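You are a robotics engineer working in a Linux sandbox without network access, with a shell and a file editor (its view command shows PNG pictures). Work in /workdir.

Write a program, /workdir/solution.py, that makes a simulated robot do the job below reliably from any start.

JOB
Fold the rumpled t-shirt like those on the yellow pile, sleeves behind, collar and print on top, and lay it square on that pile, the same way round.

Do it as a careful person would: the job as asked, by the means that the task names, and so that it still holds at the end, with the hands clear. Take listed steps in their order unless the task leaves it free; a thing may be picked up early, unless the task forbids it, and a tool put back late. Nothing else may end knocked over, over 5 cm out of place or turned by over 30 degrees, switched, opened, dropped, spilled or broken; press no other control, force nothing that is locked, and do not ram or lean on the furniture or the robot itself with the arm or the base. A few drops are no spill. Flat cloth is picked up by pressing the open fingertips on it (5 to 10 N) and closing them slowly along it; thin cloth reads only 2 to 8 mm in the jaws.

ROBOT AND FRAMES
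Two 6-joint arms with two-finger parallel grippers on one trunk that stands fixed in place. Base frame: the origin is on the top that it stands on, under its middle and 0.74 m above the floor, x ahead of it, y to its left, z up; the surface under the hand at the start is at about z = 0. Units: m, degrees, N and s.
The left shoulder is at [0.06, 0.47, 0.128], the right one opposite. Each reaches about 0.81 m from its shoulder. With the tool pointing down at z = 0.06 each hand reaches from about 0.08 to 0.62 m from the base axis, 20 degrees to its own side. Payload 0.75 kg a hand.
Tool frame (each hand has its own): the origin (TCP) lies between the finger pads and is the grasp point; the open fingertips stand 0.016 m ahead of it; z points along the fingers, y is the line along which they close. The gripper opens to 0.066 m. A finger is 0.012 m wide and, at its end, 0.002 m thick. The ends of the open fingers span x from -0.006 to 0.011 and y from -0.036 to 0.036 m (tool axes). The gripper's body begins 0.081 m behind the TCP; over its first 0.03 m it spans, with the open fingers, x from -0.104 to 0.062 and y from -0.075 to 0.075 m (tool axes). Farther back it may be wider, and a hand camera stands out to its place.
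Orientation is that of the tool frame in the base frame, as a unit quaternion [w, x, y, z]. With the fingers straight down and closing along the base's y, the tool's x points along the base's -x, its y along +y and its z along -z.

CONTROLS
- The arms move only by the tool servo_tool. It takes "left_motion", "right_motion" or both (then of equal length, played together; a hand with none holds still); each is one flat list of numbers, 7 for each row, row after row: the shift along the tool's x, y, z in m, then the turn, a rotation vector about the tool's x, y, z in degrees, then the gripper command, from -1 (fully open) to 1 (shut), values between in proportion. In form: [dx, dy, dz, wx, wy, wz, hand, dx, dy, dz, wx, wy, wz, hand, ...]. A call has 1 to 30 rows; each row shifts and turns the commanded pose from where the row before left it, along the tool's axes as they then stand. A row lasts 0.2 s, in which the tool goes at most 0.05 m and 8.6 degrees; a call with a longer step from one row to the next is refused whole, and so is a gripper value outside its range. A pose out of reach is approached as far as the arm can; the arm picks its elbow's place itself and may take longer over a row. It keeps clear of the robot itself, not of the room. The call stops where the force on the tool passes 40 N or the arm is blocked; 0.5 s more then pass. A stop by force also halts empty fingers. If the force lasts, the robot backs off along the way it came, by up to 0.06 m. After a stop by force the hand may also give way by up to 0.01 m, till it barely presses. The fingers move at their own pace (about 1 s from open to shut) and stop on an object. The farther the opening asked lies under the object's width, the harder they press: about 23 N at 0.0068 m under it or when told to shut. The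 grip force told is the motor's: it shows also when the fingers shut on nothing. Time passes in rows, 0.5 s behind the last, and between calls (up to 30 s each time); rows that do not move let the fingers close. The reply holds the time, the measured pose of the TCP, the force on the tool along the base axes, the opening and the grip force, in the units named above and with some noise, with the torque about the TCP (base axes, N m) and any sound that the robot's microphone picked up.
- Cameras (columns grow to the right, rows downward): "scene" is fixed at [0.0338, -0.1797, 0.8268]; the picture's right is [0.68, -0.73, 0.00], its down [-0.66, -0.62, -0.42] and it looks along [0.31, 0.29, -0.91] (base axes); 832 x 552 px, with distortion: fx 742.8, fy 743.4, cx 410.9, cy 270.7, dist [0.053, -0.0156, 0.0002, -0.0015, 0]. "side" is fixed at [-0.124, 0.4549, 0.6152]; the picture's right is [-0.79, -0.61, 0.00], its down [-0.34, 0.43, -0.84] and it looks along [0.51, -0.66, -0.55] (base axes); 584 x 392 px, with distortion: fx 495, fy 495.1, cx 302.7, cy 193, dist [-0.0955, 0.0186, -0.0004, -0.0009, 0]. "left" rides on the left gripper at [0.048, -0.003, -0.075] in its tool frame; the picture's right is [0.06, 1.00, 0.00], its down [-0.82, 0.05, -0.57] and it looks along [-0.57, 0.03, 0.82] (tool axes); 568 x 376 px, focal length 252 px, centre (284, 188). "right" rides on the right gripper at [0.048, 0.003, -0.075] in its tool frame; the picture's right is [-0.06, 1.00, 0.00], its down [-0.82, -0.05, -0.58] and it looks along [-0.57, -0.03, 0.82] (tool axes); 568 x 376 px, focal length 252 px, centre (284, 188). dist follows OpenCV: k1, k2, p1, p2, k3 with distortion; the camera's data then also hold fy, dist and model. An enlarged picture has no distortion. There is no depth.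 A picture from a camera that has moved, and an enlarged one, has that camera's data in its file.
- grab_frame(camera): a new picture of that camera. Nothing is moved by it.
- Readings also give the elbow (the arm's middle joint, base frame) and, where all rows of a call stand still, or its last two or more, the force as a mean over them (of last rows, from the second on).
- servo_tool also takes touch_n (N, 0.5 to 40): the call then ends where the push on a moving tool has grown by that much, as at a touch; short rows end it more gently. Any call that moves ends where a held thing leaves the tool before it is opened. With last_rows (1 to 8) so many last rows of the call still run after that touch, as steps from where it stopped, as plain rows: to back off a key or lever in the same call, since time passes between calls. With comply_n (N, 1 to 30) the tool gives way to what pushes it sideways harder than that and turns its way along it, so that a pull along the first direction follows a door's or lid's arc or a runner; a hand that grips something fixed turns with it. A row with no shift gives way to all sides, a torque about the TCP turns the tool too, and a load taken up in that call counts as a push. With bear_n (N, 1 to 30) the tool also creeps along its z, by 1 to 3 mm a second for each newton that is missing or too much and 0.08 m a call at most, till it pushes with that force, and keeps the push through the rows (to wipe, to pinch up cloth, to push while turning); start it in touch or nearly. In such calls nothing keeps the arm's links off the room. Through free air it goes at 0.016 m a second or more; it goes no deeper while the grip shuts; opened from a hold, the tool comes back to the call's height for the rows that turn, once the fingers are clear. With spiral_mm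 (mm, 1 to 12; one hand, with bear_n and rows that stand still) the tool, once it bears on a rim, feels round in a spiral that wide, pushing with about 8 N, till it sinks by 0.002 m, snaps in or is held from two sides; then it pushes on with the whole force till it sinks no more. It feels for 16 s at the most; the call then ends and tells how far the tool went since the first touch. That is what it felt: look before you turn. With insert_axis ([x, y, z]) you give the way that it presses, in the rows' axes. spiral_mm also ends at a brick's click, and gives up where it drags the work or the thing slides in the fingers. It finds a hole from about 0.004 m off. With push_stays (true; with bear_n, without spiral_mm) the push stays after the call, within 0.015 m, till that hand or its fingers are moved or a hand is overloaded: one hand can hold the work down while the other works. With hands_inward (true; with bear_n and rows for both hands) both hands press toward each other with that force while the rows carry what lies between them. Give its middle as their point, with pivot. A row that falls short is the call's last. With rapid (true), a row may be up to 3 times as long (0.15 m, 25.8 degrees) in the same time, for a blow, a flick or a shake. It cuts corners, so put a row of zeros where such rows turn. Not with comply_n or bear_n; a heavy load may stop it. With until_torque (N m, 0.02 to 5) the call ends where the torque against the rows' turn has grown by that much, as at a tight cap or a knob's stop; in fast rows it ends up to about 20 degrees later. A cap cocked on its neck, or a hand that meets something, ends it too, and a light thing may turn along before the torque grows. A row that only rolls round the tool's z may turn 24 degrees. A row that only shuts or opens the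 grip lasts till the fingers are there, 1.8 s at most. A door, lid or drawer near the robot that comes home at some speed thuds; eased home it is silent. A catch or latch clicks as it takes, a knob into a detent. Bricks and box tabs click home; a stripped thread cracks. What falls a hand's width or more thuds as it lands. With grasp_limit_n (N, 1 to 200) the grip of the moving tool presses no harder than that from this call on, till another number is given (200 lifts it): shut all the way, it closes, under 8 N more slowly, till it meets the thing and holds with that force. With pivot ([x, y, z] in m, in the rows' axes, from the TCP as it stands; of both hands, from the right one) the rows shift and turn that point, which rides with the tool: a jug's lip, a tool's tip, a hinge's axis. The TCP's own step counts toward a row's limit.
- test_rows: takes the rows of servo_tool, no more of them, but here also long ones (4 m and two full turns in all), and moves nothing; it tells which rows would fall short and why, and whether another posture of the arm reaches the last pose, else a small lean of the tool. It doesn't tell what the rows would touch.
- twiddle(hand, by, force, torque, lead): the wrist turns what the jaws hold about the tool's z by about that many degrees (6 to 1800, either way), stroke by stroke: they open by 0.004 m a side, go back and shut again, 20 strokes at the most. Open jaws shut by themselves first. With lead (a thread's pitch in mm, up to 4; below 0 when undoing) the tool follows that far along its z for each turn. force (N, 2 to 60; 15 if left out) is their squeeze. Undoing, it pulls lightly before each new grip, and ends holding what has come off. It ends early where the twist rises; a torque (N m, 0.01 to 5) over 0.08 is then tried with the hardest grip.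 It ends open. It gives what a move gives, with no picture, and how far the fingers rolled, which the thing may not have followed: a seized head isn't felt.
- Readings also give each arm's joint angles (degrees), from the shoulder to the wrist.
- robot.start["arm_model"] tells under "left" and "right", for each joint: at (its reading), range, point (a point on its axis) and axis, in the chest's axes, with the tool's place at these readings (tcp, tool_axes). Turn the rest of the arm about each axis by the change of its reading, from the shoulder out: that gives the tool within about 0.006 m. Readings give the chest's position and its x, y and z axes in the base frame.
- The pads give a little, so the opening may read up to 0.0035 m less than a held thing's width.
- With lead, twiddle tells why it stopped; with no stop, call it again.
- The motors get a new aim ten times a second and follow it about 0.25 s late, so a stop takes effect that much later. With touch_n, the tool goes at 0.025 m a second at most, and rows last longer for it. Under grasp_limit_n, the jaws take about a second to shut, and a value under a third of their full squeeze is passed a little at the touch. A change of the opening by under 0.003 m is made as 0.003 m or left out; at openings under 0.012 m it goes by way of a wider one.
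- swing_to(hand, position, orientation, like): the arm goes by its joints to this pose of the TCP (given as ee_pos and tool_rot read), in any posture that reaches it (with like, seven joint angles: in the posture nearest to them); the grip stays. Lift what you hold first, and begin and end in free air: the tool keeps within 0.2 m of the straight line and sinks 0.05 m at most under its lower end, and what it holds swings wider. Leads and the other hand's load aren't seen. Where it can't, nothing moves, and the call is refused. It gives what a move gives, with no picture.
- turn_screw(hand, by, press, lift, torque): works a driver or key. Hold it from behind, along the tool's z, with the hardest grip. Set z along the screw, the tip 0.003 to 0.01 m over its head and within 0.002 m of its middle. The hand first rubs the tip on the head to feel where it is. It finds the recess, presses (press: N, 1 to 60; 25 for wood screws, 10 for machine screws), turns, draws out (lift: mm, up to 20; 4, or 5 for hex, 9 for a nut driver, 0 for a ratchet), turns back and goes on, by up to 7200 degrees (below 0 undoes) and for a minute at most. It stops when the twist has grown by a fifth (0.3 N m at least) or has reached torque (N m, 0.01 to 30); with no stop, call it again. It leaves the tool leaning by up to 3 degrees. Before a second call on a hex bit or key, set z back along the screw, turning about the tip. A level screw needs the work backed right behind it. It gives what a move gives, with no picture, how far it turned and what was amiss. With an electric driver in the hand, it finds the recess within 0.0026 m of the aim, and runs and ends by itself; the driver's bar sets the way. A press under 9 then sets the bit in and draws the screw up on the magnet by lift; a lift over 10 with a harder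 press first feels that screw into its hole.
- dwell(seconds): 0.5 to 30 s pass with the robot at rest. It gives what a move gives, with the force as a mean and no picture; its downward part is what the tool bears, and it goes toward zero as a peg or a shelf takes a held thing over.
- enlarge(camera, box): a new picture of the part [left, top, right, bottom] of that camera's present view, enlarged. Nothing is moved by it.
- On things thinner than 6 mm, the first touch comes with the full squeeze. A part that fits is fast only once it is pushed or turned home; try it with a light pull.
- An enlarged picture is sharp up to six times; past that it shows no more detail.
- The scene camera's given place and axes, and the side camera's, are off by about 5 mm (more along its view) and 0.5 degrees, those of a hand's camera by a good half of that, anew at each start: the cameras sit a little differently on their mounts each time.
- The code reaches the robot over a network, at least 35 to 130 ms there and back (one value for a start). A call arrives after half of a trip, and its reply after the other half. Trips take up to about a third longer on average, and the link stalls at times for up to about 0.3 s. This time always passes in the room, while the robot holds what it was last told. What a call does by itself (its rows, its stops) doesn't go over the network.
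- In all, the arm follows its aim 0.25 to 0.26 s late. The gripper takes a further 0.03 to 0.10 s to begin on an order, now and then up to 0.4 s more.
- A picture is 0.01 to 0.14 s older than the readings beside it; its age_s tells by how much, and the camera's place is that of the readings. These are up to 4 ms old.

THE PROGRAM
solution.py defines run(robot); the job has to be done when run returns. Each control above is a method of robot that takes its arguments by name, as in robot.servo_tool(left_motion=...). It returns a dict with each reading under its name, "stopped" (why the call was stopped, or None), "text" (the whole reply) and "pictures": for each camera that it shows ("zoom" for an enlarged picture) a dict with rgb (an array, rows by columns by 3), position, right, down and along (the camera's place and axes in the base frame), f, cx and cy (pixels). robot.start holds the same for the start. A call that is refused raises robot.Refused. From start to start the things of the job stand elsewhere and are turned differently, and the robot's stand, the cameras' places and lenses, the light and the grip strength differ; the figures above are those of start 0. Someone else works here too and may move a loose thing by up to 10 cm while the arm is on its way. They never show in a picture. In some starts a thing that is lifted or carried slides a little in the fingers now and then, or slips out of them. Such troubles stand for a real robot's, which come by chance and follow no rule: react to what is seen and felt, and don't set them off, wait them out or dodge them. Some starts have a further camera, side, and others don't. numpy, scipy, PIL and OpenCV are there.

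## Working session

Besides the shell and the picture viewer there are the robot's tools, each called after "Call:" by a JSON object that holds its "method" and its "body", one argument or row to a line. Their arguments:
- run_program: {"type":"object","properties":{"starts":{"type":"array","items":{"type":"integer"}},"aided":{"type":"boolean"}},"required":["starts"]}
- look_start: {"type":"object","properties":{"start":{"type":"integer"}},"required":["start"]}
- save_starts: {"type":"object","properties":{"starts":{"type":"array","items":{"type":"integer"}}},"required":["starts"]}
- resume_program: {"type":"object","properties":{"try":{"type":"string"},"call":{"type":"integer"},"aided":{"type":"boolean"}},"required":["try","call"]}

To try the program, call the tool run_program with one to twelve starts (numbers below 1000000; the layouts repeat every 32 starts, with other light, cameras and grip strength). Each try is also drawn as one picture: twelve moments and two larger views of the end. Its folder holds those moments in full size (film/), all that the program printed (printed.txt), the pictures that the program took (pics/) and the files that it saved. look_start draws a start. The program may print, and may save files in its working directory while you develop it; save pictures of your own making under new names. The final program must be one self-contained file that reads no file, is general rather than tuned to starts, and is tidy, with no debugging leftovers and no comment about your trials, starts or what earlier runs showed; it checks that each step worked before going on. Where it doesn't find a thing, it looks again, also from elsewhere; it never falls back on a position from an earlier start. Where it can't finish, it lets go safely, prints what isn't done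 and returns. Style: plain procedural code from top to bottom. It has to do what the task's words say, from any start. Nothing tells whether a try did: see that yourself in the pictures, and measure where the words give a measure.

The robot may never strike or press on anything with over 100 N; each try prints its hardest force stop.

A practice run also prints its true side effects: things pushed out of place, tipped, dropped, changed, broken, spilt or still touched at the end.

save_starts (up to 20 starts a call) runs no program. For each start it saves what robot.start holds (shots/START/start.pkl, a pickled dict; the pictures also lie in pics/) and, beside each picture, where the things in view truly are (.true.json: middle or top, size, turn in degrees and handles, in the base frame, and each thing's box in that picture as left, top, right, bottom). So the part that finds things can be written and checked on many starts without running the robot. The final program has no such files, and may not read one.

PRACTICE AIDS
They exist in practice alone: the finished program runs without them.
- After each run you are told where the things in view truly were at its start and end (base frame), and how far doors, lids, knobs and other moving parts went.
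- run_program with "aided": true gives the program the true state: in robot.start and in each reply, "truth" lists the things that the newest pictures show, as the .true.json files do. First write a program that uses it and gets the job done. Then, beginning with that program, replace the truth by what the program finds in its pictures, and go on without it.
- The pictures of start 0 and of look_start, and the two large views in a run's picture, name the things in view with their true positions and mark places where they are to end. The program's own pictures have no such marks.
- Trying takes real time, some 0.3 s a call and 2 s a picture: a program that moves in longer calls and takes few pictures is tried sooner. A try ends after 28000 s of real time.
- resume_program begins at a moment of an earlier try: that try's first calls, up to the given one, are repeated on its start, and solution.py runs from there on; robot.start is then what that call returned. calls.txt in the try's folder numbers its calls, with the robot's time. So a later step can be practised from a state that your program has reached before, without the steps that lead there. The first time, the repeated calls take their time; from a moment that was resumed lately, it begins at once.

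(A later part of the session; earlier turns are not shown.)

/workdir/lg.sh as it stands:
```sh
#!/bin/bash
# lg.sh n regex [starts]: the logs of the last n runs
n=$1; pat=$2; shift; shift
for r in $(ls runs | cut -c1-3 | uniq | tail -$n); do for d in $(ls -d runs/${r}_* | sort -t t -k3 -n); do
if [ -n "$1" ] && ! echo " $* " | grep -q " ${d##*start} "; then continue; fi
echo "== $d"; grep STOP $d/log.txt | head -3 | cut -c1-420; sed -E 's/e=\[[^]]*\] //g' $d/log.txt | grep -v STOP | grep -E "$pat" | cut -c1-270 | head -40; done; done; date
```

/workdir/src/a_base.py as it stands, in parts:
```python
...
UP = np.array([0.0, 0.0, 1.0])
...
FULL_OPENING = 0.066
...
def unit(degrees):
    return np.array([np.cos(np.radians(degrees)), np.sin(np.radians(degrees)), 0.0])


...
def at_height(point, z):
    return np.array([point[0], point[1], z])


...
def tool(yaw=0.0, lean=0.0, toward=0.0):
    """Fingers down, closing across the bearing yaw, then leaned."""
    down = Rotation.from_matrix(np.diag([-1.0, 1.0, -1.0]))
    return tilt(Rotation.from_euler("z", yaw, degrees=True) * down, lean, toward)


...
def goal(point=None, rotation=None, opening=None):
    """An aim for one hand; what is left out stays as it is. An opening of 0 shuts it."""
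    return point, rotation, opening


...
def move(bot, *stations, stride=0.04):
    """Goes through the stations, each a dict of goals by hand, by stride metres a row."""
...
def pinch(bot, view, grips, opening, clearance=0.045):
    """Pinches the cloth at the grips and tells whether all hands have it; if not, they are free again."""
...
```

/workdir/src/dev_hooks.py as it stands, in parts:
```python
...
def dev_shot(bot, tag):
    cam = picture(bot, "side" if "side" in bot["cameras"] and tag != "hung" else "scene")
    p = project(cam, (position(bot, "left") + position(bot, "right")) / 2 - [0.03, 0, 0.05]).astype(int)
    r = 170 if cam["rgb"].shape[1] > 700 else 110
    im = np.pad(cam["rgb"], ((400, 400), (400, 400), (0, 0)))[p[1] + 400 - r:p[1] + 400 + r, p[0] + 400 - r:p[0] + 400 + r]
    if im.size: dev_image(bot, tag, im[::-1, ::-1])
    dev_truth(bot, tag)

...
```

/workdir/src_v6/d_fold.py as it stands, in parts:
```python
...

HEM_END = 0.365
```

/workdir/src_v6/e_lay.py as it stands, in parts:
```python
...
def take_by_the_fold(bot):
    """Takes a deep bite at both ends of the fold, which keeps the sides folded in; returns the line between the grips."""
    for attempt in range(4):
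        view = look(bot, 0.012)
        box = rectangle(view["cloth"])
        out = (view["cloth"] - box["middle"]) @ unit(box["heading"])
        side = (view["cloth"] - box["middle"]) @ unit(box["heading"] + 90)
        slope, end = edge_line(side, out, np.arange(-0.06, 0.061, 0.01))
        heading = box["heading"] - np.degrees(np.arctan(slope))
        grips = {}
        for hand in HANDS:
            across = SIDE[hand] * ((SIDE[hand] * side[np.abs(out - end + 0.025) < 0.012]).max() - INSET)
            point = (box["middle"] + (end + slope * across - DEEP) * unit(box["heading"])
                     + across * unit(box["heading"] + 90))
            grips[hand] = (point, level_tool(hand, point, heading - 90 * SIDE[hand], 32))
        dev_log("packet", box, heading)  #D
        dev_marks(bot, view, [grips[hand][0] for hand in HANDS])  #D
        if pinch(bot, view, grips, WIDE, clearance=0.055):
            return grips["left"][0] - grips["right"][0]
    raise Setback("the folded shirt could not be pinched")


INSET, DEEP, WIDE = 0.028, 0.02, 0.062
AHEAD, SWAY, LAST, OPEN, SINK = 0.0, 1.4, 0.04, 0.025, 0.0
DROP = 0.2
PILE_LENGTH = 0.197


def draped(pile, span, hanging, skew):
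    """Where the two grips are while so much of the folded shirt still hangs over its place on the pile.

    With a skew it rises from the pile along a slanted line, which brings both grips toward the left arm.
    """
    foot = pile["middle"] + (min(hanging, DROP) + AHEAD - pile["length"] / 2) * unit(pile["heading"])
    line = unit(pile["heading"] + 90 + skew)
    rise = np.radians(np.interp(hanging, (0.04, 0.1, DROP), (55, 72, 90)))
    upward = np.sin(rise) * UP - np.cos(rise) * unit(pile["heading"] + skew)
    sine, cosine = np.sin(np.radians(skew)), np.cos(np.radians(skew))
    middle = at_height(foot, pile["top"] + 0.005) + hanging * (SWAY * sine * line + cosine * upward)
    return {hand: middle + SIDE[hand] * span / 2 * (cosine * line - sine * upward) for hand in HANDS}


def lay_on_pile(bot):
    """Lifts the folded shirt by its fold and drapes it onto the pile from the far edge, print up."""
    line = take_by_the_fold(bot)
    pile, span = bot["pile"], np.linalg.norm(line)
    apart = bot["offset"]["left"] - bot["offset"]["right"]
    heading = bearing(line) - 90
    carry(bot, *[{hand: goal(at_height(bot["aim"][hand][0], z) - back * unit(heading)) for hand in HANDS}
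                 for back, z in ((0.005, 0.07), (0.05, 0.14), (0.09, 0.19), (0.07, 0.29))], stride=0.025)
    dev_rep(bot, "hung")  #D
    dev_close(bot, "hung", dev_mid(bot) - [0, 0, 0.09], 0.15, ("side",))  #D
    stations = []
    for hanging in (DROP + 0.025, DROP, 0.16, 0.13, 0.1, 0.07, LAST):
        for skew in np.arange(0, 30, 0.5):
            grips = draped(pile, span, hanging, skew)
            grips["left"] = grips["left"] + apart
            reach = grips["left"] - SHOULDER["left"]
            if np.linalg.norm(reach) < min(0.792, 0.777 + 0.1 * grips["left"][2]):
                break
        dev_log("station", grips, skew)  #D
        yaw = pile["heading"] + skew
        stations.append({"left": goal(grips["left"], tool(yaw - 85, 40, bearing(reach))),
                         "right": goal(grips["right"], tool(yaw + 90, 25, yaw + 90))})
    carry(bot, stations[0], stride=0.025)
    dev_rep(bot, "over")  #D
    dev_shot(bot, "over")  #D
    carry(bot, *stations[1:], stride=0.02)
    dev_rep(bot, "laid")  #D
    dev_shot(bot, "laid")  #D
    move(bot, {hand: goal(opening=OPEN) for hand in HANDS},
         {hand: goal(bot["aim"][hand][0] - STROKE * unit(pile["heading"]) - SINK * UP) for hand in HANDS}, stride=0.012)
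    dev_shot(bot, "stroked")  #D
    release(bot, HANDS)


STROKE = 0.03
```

Call:
{"method": "resume_program", "body": {
  "try": "057_start6",
  "call": 142,
  "aided": true
}}

```text
start 6: the program ran to its end; ended at 231 s after 15 calls; force stops 0; side effects: none; picture: runs/063_start6/film.png
truly, at the start (base frame, m): yellow t-shirt middle [0.313, 0.099, 0.023], its own corners (two of the hem, then the upper outer ends) [[0.398, 0.133, 0.002], [0.319, 0.18, 0.015], [0.244, 0.177, 0.011], [0.364, 0.005, 0.001]], the middle of its top edge [0.202, 0.115, 0.015], 24% lying open; folded white t-shirt middle [0.323, 0.457, 0.071], turned -91.0 degrees; folded white t-shirt middle [0.324, 0.454, 0.05], turned -90.0 degrees; folded yellow t-shirt middle [0.303, -0.365, 0.051], turned -90.0 degrees; folded white t-shirt middle [0.322, 0.449, 0.03], turned -89.0 degrees; folded yellow t-shirt middle [0.303, -0.371, 0.03], turned -89.0 degrees; folded yellow t-shirt middle [0.308, -0.366, 0.01], turned -91.0 degrees; folded white t-shirt middle [0.328, 0.455, 0.01], turned -91.0 degrees
truly, at the end (base frame, m): yellow t-shirt middle [0.268, -0.355, 0.077], its own corners (two of the hem, then the upper outer ends) [[0.3, -0.3, 0.07], [0.306, -0.395, 0.065], [0.294, -0.315, 0.069], [0.309, -0.377, 0.084]], the middle of its top edge [0.397, -0.363, 0.063], 31% lying open; folded white t-shirt middle [0.323, 0.457, 0.071], turned -91.0 degrees; folded yellow t-shirt middle [0.303, -0.365, 0.051], turned -90.0 degrees; folded white t-shirt middle [0.324, 0.454, 0.05], turned -90.0 degrees; folded yellow t-shirt middle [0.303, -0.371, 0.03], turned -89.0 degrees; folded white t-shirt middle [0.322, 0.449, 0.03], turned -89.0 degrees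; folded yellow t-shirt middle [0.308, -0.366, 0.01], turned -91.0 degrees; folded white t-shirt middle [0.328, 0.455, 0.01], turned -91.0 degrees; caddy cross wall middle [0.455, -0.763, 0.037], turned 0.0 degrees; marker plate middle [0.335, -0.79, 0.008], turned -90.0 degrees
MODE=2,ZS=0.097
```

```bash
cd /workdir && ./lg.sh 2 'swept|END|Error|Setback'; ./multi.py last2 'before|swept|above|fromleft' 300
```

```text
== runs/062_start6
#4 swept t=219.7 l: p=[0.3308, 0.4227, 0.2624] F=[-5.0, 0.0, -3.2] gap=0.066; r: p=[0.1492, -0.3698, 0.1018] F=[0.7, -1.3, -6.7] gap=0.0;
#5 swept hem [[0.3, -0.3, 0.07], [0.3, -0.398, 0.066]] cuffs [[0.293, -0.315, 0.071], [0.3, -0.38, 0.084]] neck [0.387, -0.372, 0.064] top 0.1040 corners [[0.166, -0.425], [0.37, -0.443], [0.387, -0.287], [0.204, -0.274]]
#11 END hem [[0.3, -0.3, 0.07], [0.3, -0.398, 0.066]] cuffs [[0.293, -0.315, 0.071], [0.3, -0.38, 0.084]] neck [0.387, -0.372, 0.064] top 0.1040 corners [[0.166, -0.425], [0.37, -0.443], [0.387, -0.287], [0.204, -0.274]]
== runs/063_start6
#3 swept t=216.0 l: p=[0.3304, 0.4225, 0.262] F=[-6.5, 0.0, -5.0] gap=0.066; r: p=[0.1745, -0.3244, 0.1128] F=[8.2, 6.5, -1.7] gap=0.066;
#4 swept hem [[0.3, -0.3, 0.07], [0.306, -0.395, 0.065]] cuffs [[0.294, -0.315, 0.069], [0.309, -0.377, 0.084]] neck [0.397, -0.363, 0.063] top 0.1050 corners [[0.177, -0.435], [0.385, -0.434], [0.388, -0.28], [0.201, -0.278]]
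#7 swept t=221.5 l: p=[0.3309, 0.4227, 0.2625] F=[-6.0, 0.7, -4.0] gap=0.066; r: p=[0.1745, -0.3952, 0.1128] F=[9.5, 3.5, -2.1] gap=0.066;
#8 swept hem [[0.3, -0.3, 0.07], [0.306, -0.395, 0.065]] cuffs [[0.294, -0.315, 0.069], [0.309, -0.377, 0.084]] neck [0.397, -0.363, 0.063] top 0.1050 corners [[0.177, -0.435], [0.385, -0.434], [0.388, -0.28], [0.201, -0.278]]
#14 END hem [[0.3, -0.3, 0.07], [0.306, -0.395, 0.065]] cuffs [[0.294, -0.315, 0.069], [0.309, -0.377, 0.084]] neck [0.397, -0.363, 0.063] top 0.1050 corners [[0.177, -0.435], [0.385, -0.434], [0.388, -0.28], [0.201, -0.278]]
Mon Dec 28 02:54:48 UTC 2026
```

View /workdir/v/a.png

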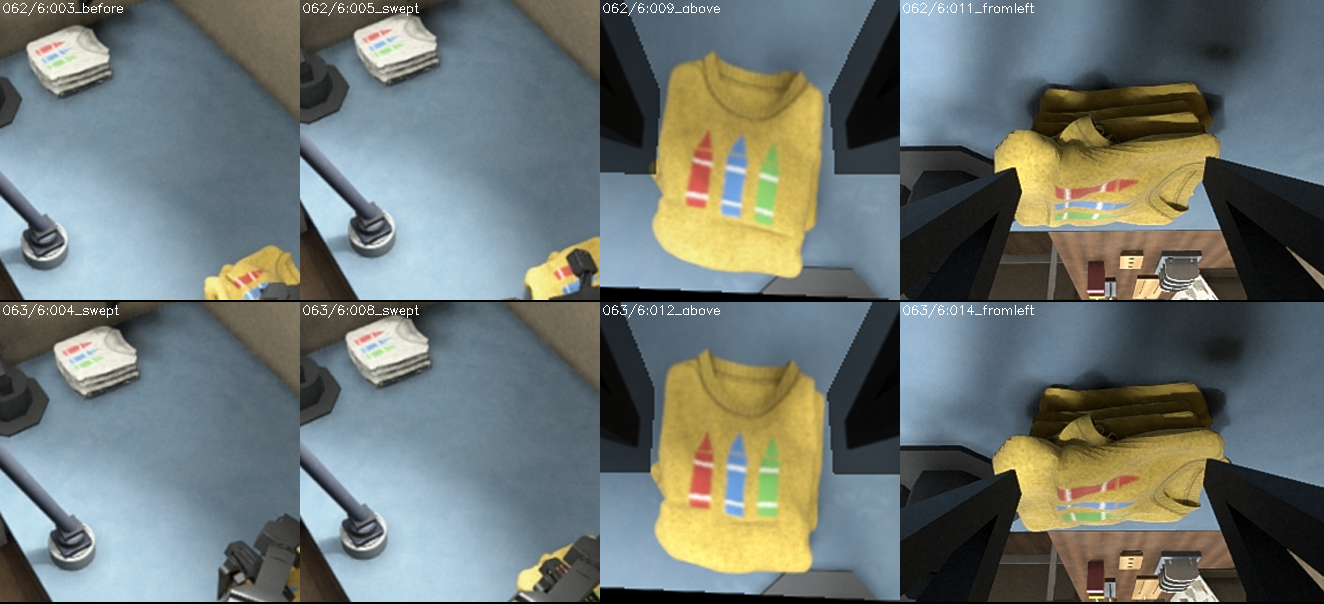

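```bash
cd /workdir && python3 - <<'E'
s=open('src/e_lay.py').read()
s=s.replace('''        if pinch(bot, view, grips, WIDE, clearance=0.055):
            return grips["left"][0] - grips["right"][0]''','''        if pinch(bot, view, grips, WIDE, clearance=0.055):
            return grips["left"][0] - grips["right"][0], box["length"] - 0.013''')
s=s.replace("AHEAD, SWAY, LAST, OPEN, SINK = 0.0, 1.4, 0.04, 0.025, 0.0","AHEAD, SWAY, LAST, OPEN, SINK = 0.015, 1.4, 0.04, 0.025, 0.0")
s=s.replace("DROP = 0.2\n","")
s=s.replace("def draped(pile, span, hanging, skew):","def draped(pile, span, drop, hanging, skew):")
s=s.replace('''(min(hanging, DROP) + AHEAD - pile["length"] / 2)''','''(min(hanging, drop) - drop + AHEAD + pile["length"] / 2)''')
s=s.replace("(0.04, 0.1, DROP), (55, 72, 90)","(0.04, 0.1, drop), (55, 72, 90)")
s=s.replace("line = take_by_the_fold(bot)","line, drop = take_by_the_fold(bot)")
s=s.replace("(DROP + 0.025, DROP, 0.16, 0.13, 0.1, 0.07, LAST)","(drop + 0.025, *np.linspace(drop, LAST, 6))")
s=s.replace("draped(pile, span, hanging, skew)","draped(pile, span, drop, hanging, skew)")
s=s.replace('''STROKE = 0.03
''','''STROKE = 0.02


def smooth_down(bot):
    """Strokes the fingertips over the fold toward the robot, which unrolls the ridge that the grips have left."""
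    pile = bot["pile"]
    move(bot, {"left": goal(np.array([0.3, 0.0, 0.2]), tool(-60, 30, -60))})
    for side in (0.037, -0.037):
        start, end = (at_height(pile["middle"] + side * unit(pile["heading"] + 90) - back * unit(pile["heading"]),
                                pile["top"] + 0.05) for back in (0.01, pile["length"] / 2 + 0.025))
        move(bot, {"right": goal(start + 0.06 * UP, tool(pile["heading"], 10, pile["heading"] + 180), FULL_OPENING)},
             {"right": goal(start)})
        move(bot, {"right": goal(end, tool(pile["heading"], 30, pile["heading"] + 180))}, stride=0.012)
        move(bot, {"right": goal(end + [0.02, 0, 0.08])})
''')
s=s.replace('''    dev_shot(bot, "stroked")  #D\n''','').replace('''    dev_shot(bot, "over")  #D\n''','').replace('''    dev_shot(bot, "laid")  #D\n''','')
open('src/e_lay.py','w').write(s)
s=open('src/d_fold.py').read()
s=s.replace("HEM_END = 0.365","HEM_END = 0.38")
open('src/d_fold.py','w').write(s)
s=open('src/exp9.txt').read()
s=s.replace("    lay_on_pile(bot)\n","    lay_on_pile(bot)\n    smooth_down(bot)\n")
open('src/exp9.txt','w').write(s)
E
./mk.sh exp9.txt
```

```text
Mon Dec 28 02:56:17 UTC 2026
```

Call:
{"method": "run_program", "body": {
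  "starts": [1,2,4,6,7,13,22,30],
  "aided": true
}}

```text
start 1: the program ran to its end; ended at 198 s after 134 calls; force stops 0; side effects: none; picture: runs/064_start1/film.png
truly, at the start (base frame, m): yellow t-shirt middle [0.313, 0.096, 0.023], its own corners (two of the hem, then the upper outer ends) [[0.404, 0.09, 0.002], [0.353, 0.166, 0.015], [0.285, 0.197, 0.011], [0.318, -0.011, 0.001]], the middle of its top edge [0.22, 0.159, 0.015], 24% lying open; folded yellow t-shirt middle [0.303, -0.315, 0.051], turned -90.0 degrees; folded yellow t-shirt middle [0.303, -0.321, 0.03], turned -89.0 degrees; folded white t-shirt middle [0.323, 0.507, 0.071], turned -91.0 degrees; folded yellow t-shirt middle [0.308, -0.316, 0.01], turned -91.0 degrees; folded white t-shirt middle [0.324, 0.504, 0.05], turned -90.0 degrees; folded white t-shirt middle [0.322, 0.499, 0.03], turned -89.0 degrees; folded white t-shirt middle [0.328, 0.505, 0.01], turned -91.0 degrees
truly, at the end (base frame, m): yellow t-shirt middle [0.292, -0.315, 0.077], its own corners (two of the hem, then the upper outer ends) [[0.344, -0.268, 0.066], [0.335, -0.404, 0.061], [0.302, -0.276, 0.082], [0.325, -0.348, 0.075]], the middle of its top edge [0.406, -0.345, 0.056], 29% lying open; folded yellow t-shirt middle [0.3, -0.311, 0.051], turned -90.0 degrees; folded yellow t-shirt middle [0.3, -0.318, 0.03], turned -89.0 degrees; folded yellow t-shirt middle [0.306, -0.312, 0.01], turned -92.0 degrees; marker plate middle [0.335, -0.74, 0.008], turned -90.0 degrees; pink memo block middle [0.245, -0.78, 0.039], turned -90.0 degrees; caddy cross wall middle [0.455, -0.713, 0.037], turned 0.0 degrees; caddy cross wall middle [0.455, -0.751, 0.037], turned 0.0 degrees
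Setback('a move ended early (out of reach)') lay_on_pile

start 2: the program ran to its end; ended at 27 s after 18 calls; force stops 0; side effects: none; picture: runs/064_start2/film.png
truly, at the start (base frame, m): yellow t-shirt middle [0.337, 0.16, 0.023], its own corners (two of the hem, then the upper outer ends) [[0.423, 0.192, 0.002], [0.345, 0.24, 0.015], [0.27, 0.24, 0.011], [0.386, 0.064, 0.001]], the middle of its top edge [0.226, 0.179, 0.015], 24% lying open; folded white t-shirt middle [0.323, 0.557, 0.071], turned -91.0 degrees; caddy cross wall middle [0.455, -0.663, 0.037], turned 0.0 degrees; folded white t-shirt middle [0.324, 0.554, 0.05], turned -90.0 degrees; folded yellow t-shirt middle [0.303, -0.265, 0.051], turned -90.0 degrees; folded white t-shirt middle [0.322, 0.549, 0.03], turned -89.0 degrees; folded yellow t-shirt middle [0.303, -0.271, 0.03], turned -89.0 degrees; caddy cross wall middle [0.455, -0.701, 0.037], turned 0.0 degrees; folded yellow t-shirt middle [0.308, -0.266, 0.01], turned -91.0 degrees; marker plate middle [0.335, -0.69, 0.008], turned -90.0 degrees; folded white t-shirt middle [0.328, 0.555, 0.01], turned -91.0 degrees; cross wall holder middle [0.455, -0.72, 0.008], turned -90.0 degrees; pink memo block middle [0.245, -0.73, 0.039], turned -90.0 degrees
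truly, at the end (base frame, m): yellow t-shirt middle [0.342, 0.01, 0.009], its own corners (two of the hem, then the upper outer ends) [[0.492, 0.112, 0.006], [0.208, 0.116, 0.002], [0.14, 0.016, 0.008], [0.551, 0.014, 0.001]], the middle of its top edge [0.333, -0.058, 0.011], 49% lying open; folded yellow t-shirt middle [0.303, -0.265, 0.051], turned -90.0 degrees; folded yellow t-shirt middle [0.303, -0.271, 0.03], turned -89.0 degrees; folded yellow t-shirt middle [0.308, -0.266, 0.01], turned -91.0 degrees
Setback('a move ended early (out of reach)') lay_sideways

start 4: the program ran to its end; ended at 201 s after 132 calls; force stops 0; side effects: gift tee is still touched; picture: runs/064_start4/film.png
truly, at the start (base frame, m): yellow t-shirt middle [0.261, 0.073, 0.023], its own corners (two of the hem, then the upper outer ends) [[0.343, 0.111, 0.002], [0.262, 0.153, 0.015], [0.187, 0.146, 0.011], [0.317, -0.019, 0.001]], the middle of its top edge [0.149, 0.082, 0.015], 24% lying open; folded white t-shirt middle [0.323, 0.507, 0.071], turned -91.0 degrees; folded white t-shirt middle [0.324, 0.504, 0.05], turned -90.0 degrees; folded white t-shirt middle [0.322, 0.499, 0.03], turned -89.0 degrees; folded white t-shirt middle [0.328, 0.505, 0.01], turned -91.0 degrees; folded yellow t-shirt middle [0.303, -0.315, 0.051], turned -90.0 degrees; folded yellow t-shirt middle [0.303, -0.321, 0.03], turned -89.0 degrees; folded yellow t-shirt middle [0.308, -0.316, 0.01], turned -91.0 degrees
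truly, at the end (base frame, m): yellow t-shirt middle [0.315, 0.047, 0.018], its own corners (two of the hem, then the upper outer ends) [[0.244, 0.113, 0.074], [0.225, 0.012, 0.034], [0.296, 0.082, 0.013], [0.297, 0.03, 0.021]], the middle of its top edge [0.212, 0.056, 0.004], 27% lying open; folded yellow t-shirt middle [0.303, -0.315, 0.051], turned -90.0 degrees; folded yellow t-shirt middle [0.308, -0.316, 0.01], turned -91.0 degrees; folded yellow t-shirt middle [0.303, -0.321, 0.03], turned -89.0 degrees; folded white t-shirt middle [0.322, 0.499, 0.03], turned -89.0 degrees; folded white t-shirt middle [0.324, 0.504, 0.05], turned -90.0 degrees; folded white t-shirt middle [0.323, 0.507, 0.071], turned -91.0 degrees; folded white t-shirt middle [0.328, 0.505, 0.01], turned -91.0 degrees
Setback('a move ended early (out of reach)') fold_in_half

start 6: the program ran to its end; ended at 225 s after 148 calls; force stops 0; side effects: none; picture: runs/064_start6/film.png
truly, at the start (base frame, m): yellow t-shirt middle [0.313, 0.099, 0.023], its own corners (two of the hem, then the upper outer ends) [[0.398, 0.133, 0.002], [0.319, 0.18, 0.015], [0.244, 0.177, 0.011], [0.364, 0.005, 0.001]], the middle of its top edge [0.202, 0.115, 0.015], 24% lying open; folded white t-shirt middle [0.323, 0.457, 0.071], turned -91.0 degrees; folded white t-shirt middle [0.324, 0.454, 0.05], turned -90.0 degrees; folded yellow t-shirt middle [0.303, -0.365, 0.051], turned -90.0 degrees; folded white t-shirt middle [0.322, 0.449, 0.03], turned -89.0 degrees; folded yellow t-shirt middle [0.303, -0.371, 0.03], turned -89.0 degrees; folded yellow t-shirt middle [0.308, -0.366, 0.01], turned -91.0 degrees; folded white t-shirt middle [0.328, 0.455, 0.01], turned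 -91.0 degrees
truly, at the end (base frame, m): yellow t-shirt middle [0.278, -0.335, 0.08], its own corners (two of the hem, then the upper outer ends) [[0.342, -0.301, 0.067], [0.33, -0.383, 0.064], [0.311, -0.303, 0.093], [0.319, -0.348, 0.073]], the middle of its top edge [0.392, -0.336, 0.063], 24% lying open; folded white t-shirt middle [0.323, 0.457, 0.071], turned -91.0 degrees; folded white t-shirt middle [0.324, 0.454, 0.05], turned -90.0 degrees; folded yellow t-shirt middle [0.303, -0.365, 0.051], turned -90.0 degrees; folded white t-shirt middle [0.322, 0.449, 0.03], turned -89.0 degrees; folded yellow t-shirt middle [0.303, -0.371, 0.03], turned -89.0 degrees; folded white t-shirt middle [0.328, 0.455, 0.01], turned -91.0 degrees; folded yellow t-shirt middle [0.308, -0.366, 0.01], turned -91.0 degrees; caddy cross wall middle [0.455, -0.763, 0.037], turned 0.0 degrees; marker plate middle [0.335, -0.79, 0.008], turned -90.0 degrees

start 7: the program ran to its end; ended at 24 s after 17 calls; force stops 0; side effects: none; picture: runs/064_start7/film.png
truly, at the start (base frame, m): yellow t-shirt middle [0.313, 0.035, 0.023], its own corners (two of the hem, then the upper outer ends) [[0.403, 0.046, 0.002], [0.339, 0.111, 0.015], [0.266, 0.128, 0.011], [0.338, -0.07, 0.001]], the middle of its top edge [0.21, 0.079, 0.015], 24% lying open; folded white t-shirt middle [0.273, 0.507, 0.071], turned -91.0 degrees; folded yellow t-shirt middle [0.253, -0.315, 0.051], turned -90.0 degrees; folded white t-shirt middle [0.274, 0.504, 0.05], turned -90.0 degrees; folded yellow t-shirt middle [0.253, -0.321, 0.03], turned -89.0 degrees; folded white t-shirt middle [0.272, 0.499, 0.03], turned -89.0 degrees; folded yellow t-shirt middle [0.258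, -0.316, 0.01], turned -91.0 degrees; caddy cross wall middle [0.405, -0.713, 0.037], turned 0.0 degrees; folded white t-shirt middle [0.278, 0.505, 0.01], turned -91.0 degrees; caddy cross wall middle [0.405, -0.751, 0.037], turned 0.0 degrees; marker plate middle [0.285, -0.74, 0.008], turned -90.0 degrees; cross wall holder middle [0.405, -0.77, 0.008], turned -90.0 degrees; pink memo block middle [0.195, -0.78, 0.039], turned -90.0 degrees
truly, at the end (base frame, m): yellow t-shirt middle [0.34, 0.024, 0.01], its own corners (two of the hem, then the upper outer ends) [[0.501, 0.132, 0.002], [0.209, 0.147, 0.003], [0.145, 0.034, 0.004], [0.531, 0.019, 0.004]], the middle of its top edge [0.326, -0.057, 0.002], 52% lying open; folded yellow t-shirt middle [0.253, -0.315, 0.051], turned -90.0 degrees; folded yellow t-shirt middle [0.258, -0.316, 0.01], turned -91.0 degrees; folded yellow t-shirt middle [0.253, -0.321, 0.03], turned -89.0 degrees
Setback('a move ended early (out of reach)') lay_sideways

start 13: the program ran to its end; ended at 47 s after 33 calls; force stops 1, the hardest at 40 N; side effects: gift tee is still touched; picture: runs/064_start13/film.png
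truly, at the start (base frame, m): yellow t-shirt middle [0.321, 0.117, 0.023], its own corners (two of the hem, then the upper outer ends) [[0.394, 0.172, 0.002], [0.306, 0.197, 0.015], [0.234, 0.175, 0.011], [0.394, 0.039, 0.001]], the middle of its top edge [0.209, 0.105, 0.015], 24% lying open; folded white t-shirt middle [0.323, 0.507, 0.071], turned -91.0 degrees; folded white t-shirt middle [0.323, 0.504, 0.05], turned -90.0 degrees; folded white t-shirt middle [0.322, 0.499, 0.03], turned -89.0 degrees; folded yellow t-shirt middle [0.303, -0.315, 0.051], turned -90.0 degrees; folded white t-shirt middle [0.327, 0.506, 0.01], turned -91.0 degrees; folded yellow t-shirt middle [0.303, -0.321, 0.03], turned -89.0 degrees; folded yellow t-shirt middle [0.308, -0.315, 0.01], turned -91.0 degrees
truly, at the end (base frame, m): yellow t-shirt middle [0.337, 0.017, 0.03], its own corners (two of the hem, then the upper outer ends) [[0.491, 0.171, 0.002], [0.501, -0.118, 0.002], [0.254, -0.163, 0.058], [0.308, 0.238, 0.042]], the middle of its top edge [0.315, 0.003, 0.017], 58% lying open; folded yellow t-shirt middle [0.303, -0.315, 0.051], turned -90.0 degrees; folded yellow t-shirt middle [0.303, -0.321, 0.03], turned -89.0 degrees; folded yellow t-shirt middle [0.308, -0.315, 0.01], turned -91.0 degrees; folded white t-shirt middle [0.322, 0.499, 0.03], turned -89.0 degrees; folded white t-shirt middle [0.323, 0.504, 0.05], turned -90.0 degrees; folded white t-shirt middle [0.323, 0.507, 0.071], turned -91.0 degrees; folded white t-shirt middle [0.327, 0.506, 0.01], turned -91.0 degrees
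Setback('a move ended early (stopped in row 9 (right hand): the force on the tool passed its limit at 40 N (the readings are from after the stop); the commanded pose is now the measured one)') lay_face_down

start 22: the program ran to its end; ended at 163 s after 105 calls; force stops 0; side effects: gift tee is still touched; picture: runs/064_start22/film.png
truly, at the start (base frame, m): yellow t-shirt middle [0.291, 0.158, 0.023], its own corners (two of the hem, then the upper outer ends) [[0.364, 0.212, 0.002], [0.276, 0.238, 0.015], [0.204, 0.217, 0.011], [0.364, 0.079, 0.001]], the middle of its top edge [0.179, 0.146, 0.015], 24% lying open; caddy cross wall middle [0.405, -0.663, 0.037], turned 0.0 degrees; caddy cross wall middle [0.405, -0.701, 0.037], turned 0.0 degrees; folded yellow t-shirt middle [0.253, -0.265, 0.051], turned -90.0 degrees; folded yellow t-shirt middle [0.253, -0.271, 0.03], turned -89.0 degrees; folded yellow t-shirt middle [0.258, -0.266, 0.01], turned -91.0 degrees; marker plate middle [0.285, -0.69, 0.008], turned -90.0 degrees; cross wall holder middle [0.405, -0.72, 0.008], turned -90.0 degrees; folded white t-shirt middle [0.273, 0.557, 0.071], turned -91.0 degrees; folded white t-shirt middle [0.274, 0.554, 0.05], turned -90.0 degrees; folded white t-shirt middle [0.272, 0.549, 0.03], turned -89.0 degrees; folded white t-shirt middle [0.278, 0.555, 0.01], turned -91.0 degrees
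truly, at the end (base frame, m): yellow t-shirt middle [0.306, 0.089, 0.015], its own corners (two of the hem, then the upper outer ends) [[0.233, 0.143, 0.049], [0.218, 0.067, 0.024], [0.298, 0.127, 0.016], [0.282, 0.088, 0.02]], the middle of its top edge [0.209, 0.104, 0.002], 28% lying open; folded yellow t-shirt middle [0.253, -0.265, 0.051], turned -90.0 degrees; folded yellow t-shirt middle [0.258, -0.266, 0.01], turned -91.0 degrees; folded yellow t-shirt middle [0.253, -0.271, 0.03], turned -89.0 degrees; folded white t-shirt middle [0.272, 0.549, 0.03], turned -89.0 degrees; folded white t-shirt middle [0.274, 0.554, 0.05], turned -90.0 degrees; folded white t-shirt middle [0.273, 0.557, 0.071], turned -91.0 degrees; folded white t-shirt middle [0.278, 0.555, 0.01], turned -91.0 degrees
Setback('a move ended early (out of reach)') fold_in_half

start 30: the program ran to its end; ended at 234 s after 143 calls; force stops 0; side effects: none; picture: runs/064_start30/film.png
truly, at the start (base frame, m): yellow t-shirt middle [0.333, 0.052, 0.023], its own corners (two of the hem, then the upper outer ends) [[0.423, 0.056, 0.002], [0.365, 0.126, 0.015], [0.293, 0.149, 0.011], [0.349, -0.054, 0.001]], the middle of its top edge [0.233, 0.104, 0.015], 24% lying open; folded yellow t-shirt middle [0.303, -0.315, 0.051], turned -90.0 degrees; folded yellow t-shirt middle [0.303, -0.321, 0.03], turned -89.0 degrees; folded white t-shirt middle [0.323, 0.507, 0.071], turned -91.0 degrees; folded yellow t-shirt middle [0.308, -0.316, 0.01], turned -91.0 degrees; folded white t-shirt middle [0.324, 0.504, 0.05], turned -90.0 degrees; folded white t-shirt middle [0.322, 0.499, 0.03], turned -89.0 degrees; folded white t-shirt middle [0.328, 0.505, 0.01],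 turned -91.0 degrees
truly, at the end (base frame, m): yellow t-shirt middle [0.274, -0.315, 0.081], its own corners (two of the hem, then the upper outer ends) [[0.369, -0.299, 0.064], [0.318, -0.394, 0.063], [0.299, -0.302, 0.076], [0.281, -0.347, 0.082]], the middle of its top edge [0.372, -0.333, 0.069], 23% lying open; folded yellow t-shirt middle [0.299, -0.311, 0.051], turned -90.0 degrees; folded yellow t-shirt middle [0.301, -0.32, 0.03], turned -89.0 degrees; folded yellow t-shirt middle [0.307, -0.314, 0.01], turned -91.0 degrees; marker plate middle [0.335, -0.74, 0.008], turned -90.0 degrees; pink memo block middle [0.245, -0.78, 0.039], turned -90.0 degrees; caddy cross wall middle [0.455, -0.713, 0.037], turned 0.0 degrees; caddy cross wall middle [0.455, -0.751, 0.037], turned 0.0 degrees
Setback('a move ended early (out of reach)') lay_on_pile
```

```bash
cd /workdir && ./lg.sh 1 'flat|packet|END|Setback:|pile fine' | cut -c1-260; ./multi.py last1 'look|above' 135
```

```text
== runs/064_start1
#134 STOP None [] l: p=[0.2257, -0.2271, 0.1281] aim=[0.2265, -0.2278, 0.1634] F=[-1.0, 0.9, -7.4] j=[77.2, 45.7, 0.0, 55.0, -4.7, 23.5, -5.3] r: p=[0.2273, -0.4014, 0.1678] aim=[0.23, -0.4041, 0.175] F=[0.6, 1.0, -8.6] j=[-6.9, -35.2, 0.0, 136.9, 26.4, 82.8, 
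#48 flat {hem=[0.5351, 0.0342, 0.0] heading=-5.3266 width=0.2840 length=0.3836} -0.2331 0.2218
#117 pile fine {middlheading=-0.0212 length=0.1970 width=0.1806 top=0.0600} top est 0.0413
#119 packet {middlheading=-8.1301 length=0.2003 width=0.1980} -7.6800
<run_path>.Setback: a move ended early (out of reach)
== runs/064_start2
#18 STOP None [] l: p=[0.1509, 0.0251, 0.0868] aim=[0.15, 0.02, 0.11] F=[0.1, 1.5, -8.7] j=[78.9, 24.3, 0.0, 83.3, -1.0, 75.1, 124.2] r: p=[0.5362, 0.0029, 0.068] aim=[0.5371, 0.0071, 0.1038] F=[-3.0, -3.1, -9.1] j=[45.0, 48.1, 0.0, 51.6, -1.0, 46.1, 0.2]
<run_path>.Setback: a move ended early (out of reach)
== runs/064_start4
#131 STOP None [left hand out of reach, approached as far as the arm can: row 19 (row 19: the arm can't take that p] l: p=[0.257, 0.1259, 0.0818] aim=[0.242, 0.126, 0.0731] F=[2.7, -5.1, 2.8] j=[60.3, -3.9, 0.0, 137.5, -6.1, 1.8, -36.2] r: p=[0.2301, -0.0047, 
#132 STOP None [left hand out of reach, approached as far as the arm can: row 1 (row 1: the arm can't take that pos] l: p=[0.2543, 0.126, 0.0809] aim=[0.223, 0.1276, 0.054] F=[2.6, -5.8, 4.1] j=[60.7, -3.9, 0.0, 137.8, -8.8, 1.7, -33.2] r: p=[0.2122, -0.0012, 
#49 flat {hem=[0.5329, 0.0414, 0.0] heading=-2.2906 width=0.2823 length=0.3688} -0.2265 0.2098
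<run_path>.Setback: a move ended early (out of reach)
== runs/064_start6
#134 STOP None [left hand out of reach, approached as far as the arm can: row 3 (row 3: the arm can't take that pos] l: p=[0.2064, -0.2693, 0.0611] aim=[0.2048, -0.2674, 0.0925] F=[-5.3, -16.1, -11.6] j=[79.2, 58.0, 0.0, 51.7, -38.0, 2.7, 47.5] r: p=[0.2309, -
#49 flat {hem=[0.54, 0.0295, 0.0] heading=-0.7242 width=0.2880 length=0.3854} -0.2253 0.2088
#117 pile fine {middlheading=0.2129 length=0.1970 width=0.1787 top=0.0600} top est 0.0411
#119 packet {middlheading=0.0000 length=0.2040 width=0.1780} -0.9982
#147 END hem [[0.342, -0.301, 0.067], [0.33, -0.383, 0.064]] cuffs [[0.311, -0.303, 0.093], [0.319, -0.348, 0.073]] neck [0.392, -0.336, 0.063] top 0.1100 corners [[0.212, -0.264], [0.195, -0.412], [0.403, -0.372], [0.375, -0.265]]
== runs/064_start7
#17 STOP None [] l: p=[0.1538, 0.0225, 0.0924] aim=[0.15, 0.02, 0.11] F=[0.3, -1.9, -7.2] j=[78.5, 24.1, 0.0, 82.5, -0.7, 75.4, 123.9] r: p=[0.5373, 0.0037, 0.0684] aim=[0.5371, 0.0071, 0.1038] F=[0.6, 0.3, -7.5] j=[45.0, 48.4, 0.0, 51.2, -0.8, 46.1, 0.3]
<run_path>.Setback: a move ended early (out of reach)
== runs/064_start13
#33 STOP stopped in row 9 (right hand): the force on the tool passed its limit at 40 N (the readings are from after the stop); the commanded pose is now the measured one [right hand): the force on the tool passed its limit at 40 N (the readings are from after 
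<run_path>.Setback: a move ended early (stopped in row 9 (right hand): the force on the tool passed its limit at 40 N (the readings are from after the stop); the commanded pose is now the measured one)
== runs/064_start22
#104 STOP None [left hand out of reach, approached as far as the arm can: row 20 (row 20: joint 6 at its end (1 is ] l: p=[0.2374, 0.1671, 0.0628] aim=[0.2297, 0.1695, 0.0538] F=[2.3, -3.9, 1.4] j=[56.8, -8.1, 0.0, 147.5, 125.5, 6.2, -173.6] r: p=[0.214, 0.042
#105 STOP None [left hand out of reach, approached as far as the arm can: row 1 (row 1: joint 6 at its end (1 is at] l: p=[0.2352, 0.1687, 0.0608] aim=[0.2112, 0.1725, 0.035] F=[1.6, -5.1, 0.2] j=[57.0, -8.1, 0.0, 147.9, 127.4, 6.1, -174.8] r: p=[0.1974, 0.046
#48 flat {hem=[0.5403, 0.0537, 0.0] heading=-10.6214 width=0.2911 length=0.3815} -0.2328 0.2156
<run_path>.Setback: a move ended early (out of reach)
== runs/064_start30
#143 STOP None [] l: p=[0.2324, -0.2267, 0.1225] aim=[0.2282, -0.2291, 0.1634] F=[-0.4, 2.6, -7.6] j=[76.7, 46.4, 0.0, 54.3, -5.5, 23.9, -2.5] r: p=[0.2353, -0.3983, 0.172] aim=[0.2379, -0.3982, 0.175] F=[3.0, 0.2, -8.1] j=[-4.9, -32.8, 0.0, 134.5, 25.9, 83.1,
#47 flat {hem=[0.5317, 0.0356, 0.0] heading=-2.2053 width=0.2826 length=0.3663} -0.2191 0.2301
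#126 pile fine {middlheading=1.9979 length=0.1970 width=0.1721 top=0.0600} top est 0.0560
#128 packet {middlheading=-5.7106 length=0.1839 width=0.1910} -5.7106
<run_path>.Setback: a move ended early (out of reach)
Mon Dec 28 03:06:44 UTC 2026
```

View /workdir/v/a.png

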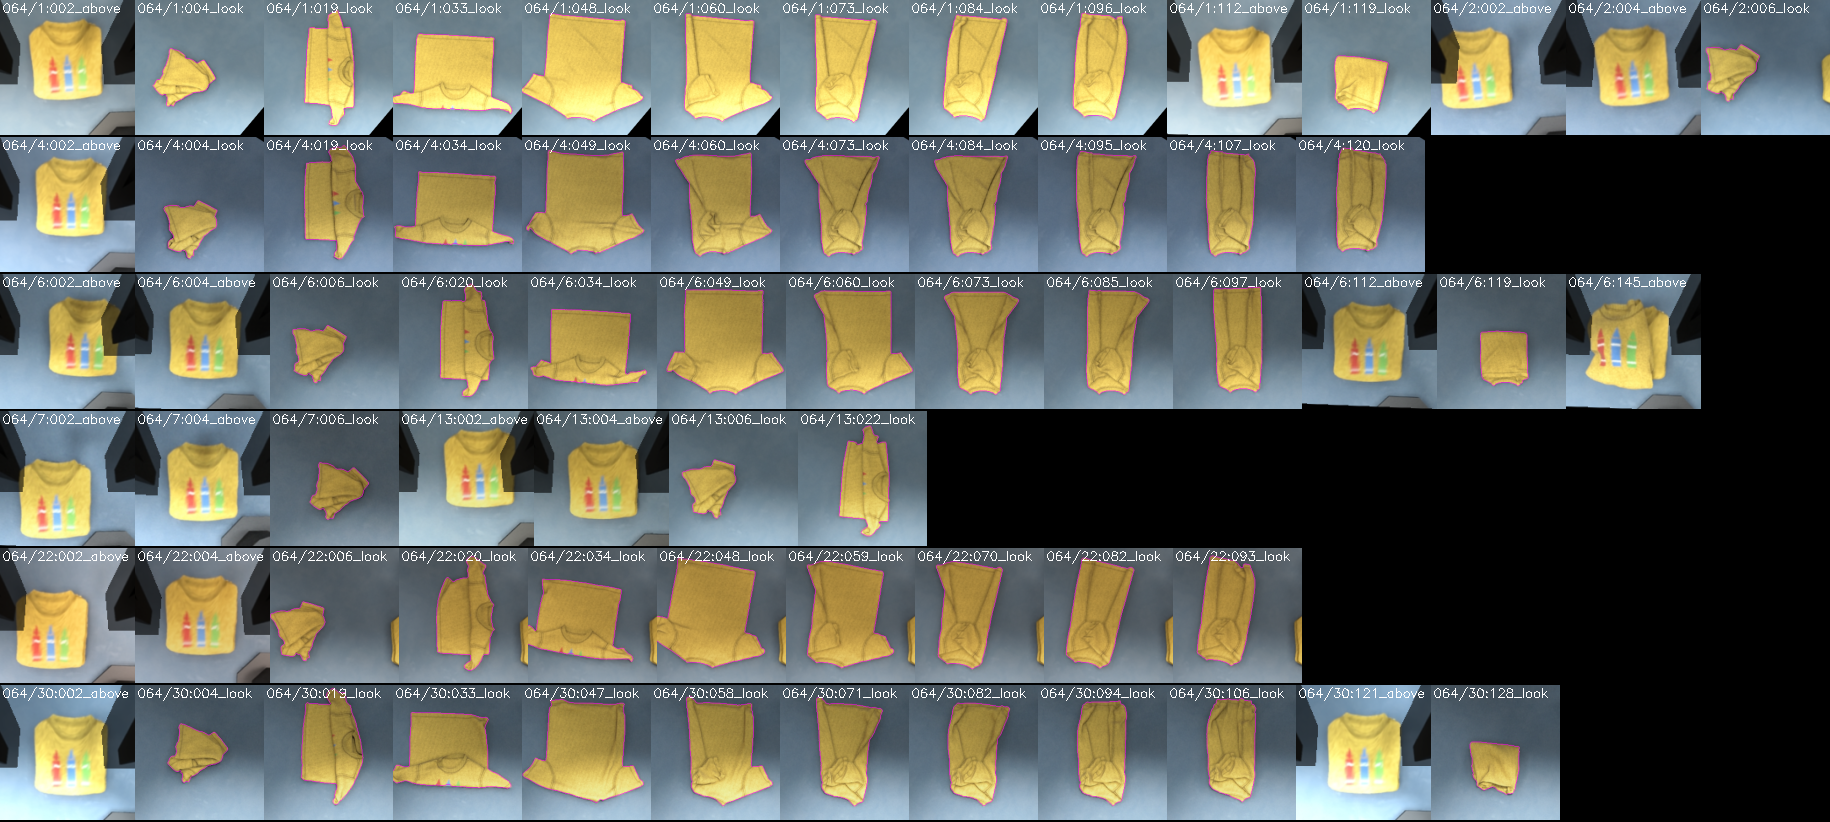

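```bash
cd /workdir && grep STOP runs/064_start13/log.txt | sed 's/.*\] l:/l:/' | cut -c1-600; grep -E "pinch|laid|over |hung" runs/064_start{1,6,30}/log.txt | grep -E "#1[123]" | sed -E 's/runs.064_//; s/.log.txt//; s/F=\[[^]]*\]//g' | cut -c1-230; python3 - <<'E'
import cv2,glob,numpy as np
ims=[]
for s in (1,6,30):
    for f in sorted(glob.glob(f'runs/064_start{s}/d*'))[-8:]:
        if any(k in f for k in('marks','hung','fromleft')) or ('above' in f and s==6):
            im=cv2.imread(f)
            if 'marks' in f: im=im[60:240,90:270]
            ims.append(cv2.resize(im,(int(im.shape[1]*260/im.shape[0]),260)))
rows=[np.hstack(ims[:4]),np.hstack(ims[4:])];w=max(r.shape[1] for r in rows)
cv2.imwrite('v/a.png',np.vstack([np.pad(r,((0,2),(0,w-r.shape[1]),(0,0))) for r in rows]))
E
```

```text
l: p=[0.3038, 0.2328, 0.0655] aim=[0.2425, 0.2472, 0.03] F=[-6.3, -1.0, -3.4] j=[43.3, 4.4, 0.0, 117.2, 1.7, 57.7, 43.1] r: p=[0.2789, -0.1699, 0.0643] aim=[0.2175, -0.1821, 0.03] F=[-6.6, 0.8, -3.1] j=[53.1, 9.5, 0.0, 110.5, 1.9, 59.1, 50.9]
start1:#13 pinch t=13.0 l: p=[0.3, 0.1864, 0.0179] miss=[0.0004, -0.0017] Fz=9.0 gap=0.0026; r: p=[0.3416, -0.0121, 0.0165] miss=[-0.0028, 0.0066] Fz=13.5 gap=0.0022;
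start1:#127 pinch t=180.8 l: p=[0.3822, 0.1141, 0.023] miss=[-0.0016, -0.0022] Fz=9.1 gap=0.0081; r: p=[0.3607, -0.0228, 0.0226] miss=[-0.0021, 0.0026] Fz=8.3 gap=0.0085;
start1:#128 hung t=184.4 l: p=[0.3077, 0.1292, 0.2903] e=[-0.0058, 0.0011, 0.0003]  gap=0.0081; r: p=[0.2881, -0.0185, 0.2846] e=[-0.0024, -0.0004, -0.0054]  gap=0.0081;
start1:#129 hung hem [[0.272, 0.12, 0.148], [0.246, -0.016, 0.137]] cuffs [[0.287, 0.11, 0.217], [0.287, 0.03, 0.196]] neck [0.289, 0.043, 0.109] top 0.3030 corners [[0.231, -0.014], [0.289, -0.037], [0.321, 0.157], [0.232, 0.143]
start1:#130 over t=188.4 l: p=[0.4107, -0.2217, 0.2627] e=[-0.002, 0.0007, -0.006]  gap=0.0078; r: p=[0.4203, -0.363, 0.2828] e=[-0.0041, -0.0031, -0.0007]  gap=0.0081;
start1:#131 laid t=193.2 l: p=[0.2625, -0.2504, 0.0913] e=[0.0094, 0.0021, -0.0065]  gap=0.0081; r: p=[0.2511, -0.3886, 0.0971] e=[0.0011, 0.0029, -0.0007]  gap=0.0081;
start6:#128 pinch t=183.4 l: p=[0.365, 0.0976, 0.0207] miss=[-0.0019, -0.0034] Fz=10.3 gap=0.0087; r: p=[0.3702, -0.0189, 0.0286] miss=[0.0004, 0.0021] Fz=9.5 gap=0.0092;
start6:#129 hung t=187.0 l: p=[0.2881, 0.1056, 0.2883] e=[-0.0044, -0.0014, -0.0017]  gap=0.0076; r: p=[0.2947, -0.022, 0.294] e=[-0.0054, 0.0002, 0.004]  gap=0.0085;
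start6:#130 hung hem [[0.267, 0.08, 0.142], [0.261, -0.024, 0.139]] cuffs [[0.272, 0.087, 0.206], [0.289, 0.018, 0.177]] neck [0.288, 0.032, 0.109] top 0.2990 corners [[0.235, -0.041], [0.308, -0.051], [0.296, 0.126], [0.241, 0.11
start6:#131 over t=191.0 l: p=[0.3864, -0.2387, 0.2586] e=[0.0004, -0.0006, -0.0036]  gap=0.0076; r: p=[0.4139, -0.3485, 0.2906] e=[-0.0034, -0.0015, 0.0019]  gap=0.0085;
start6:#132 laid t=195.8 l: p=[0.2393, -0.2954, 0.0894] e=[0.0083, -0.0004, 0.0067]  gap=0.0076; r: p=[0.2533, -0.4063, 0.1126] e=[0.0031, -0.0004, 0.0025]  gap=0.0085;
start30:#13 pinch t=13.9 l: p=[0.3001, 0.1439, 0.0223] miss=[0.0012, -0.0005] Fz=7.9 gap=0.0024; r: p=[0.3669, -0.0573, 0.0192] miss=[-0.0041, 0.0089] Fz=13.1 gap=0.0018;
start30:#114 pinch t=174.9 l: p=[0.5222, 0.0808, 0.0263] miss=[-0.0039, -0.0018] Fz=7.7 gap=0.0022; r: p=[0.5172, -0.0356, 0.0224] miss=[-0.0008, 0.0038] Fz=7.1 gap=0.0018;
start30:#136 pinch t=206.5 l: p=[0.3548, 0.1039, 0.0292] miss=[-0.0008, 0.0021] Fz=8.1 gap=0.0072; r: p=[0.3392, -0.0324, 0.0234] miss=[-0.0025, 0.001] Fz=6.2 gap=0.0076;
start30:#137 hung t=210.1 l: p=[0.2808, 0.1137, 0.2873] e=[-0.0027, 0.0018, -0.0027]  gap=0.0068; r: p=[0.2664, -0.0296, 0.2881] e=[-0.0023, -0.002, -0.0019]  gap=0.0072;
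start30:#138 hung hem [[0.251, 0.053, 0.142], [0.217, -0.02, 0.157]] cuffs [[0.26, 0.067, 0.213], [0.257, 0.018, 0.239]] neck [0.277, 0.031, 0.134] top 0.3070 corners [[0.205, -0.045], [0.269, -0.039], [0.285, 0.134], [0.221, 0.10
start30:#139 over t=214.1 l: p=[0.4044, -0.2307, 0.2468] e=[0.0013, 0.0007, -0.0098]  gap=0.0068; r: p=[0.4106, -0.3659, 0.2673] e=[-0.0029, -0.0034, 0.0028]  gap=0.0072;
```

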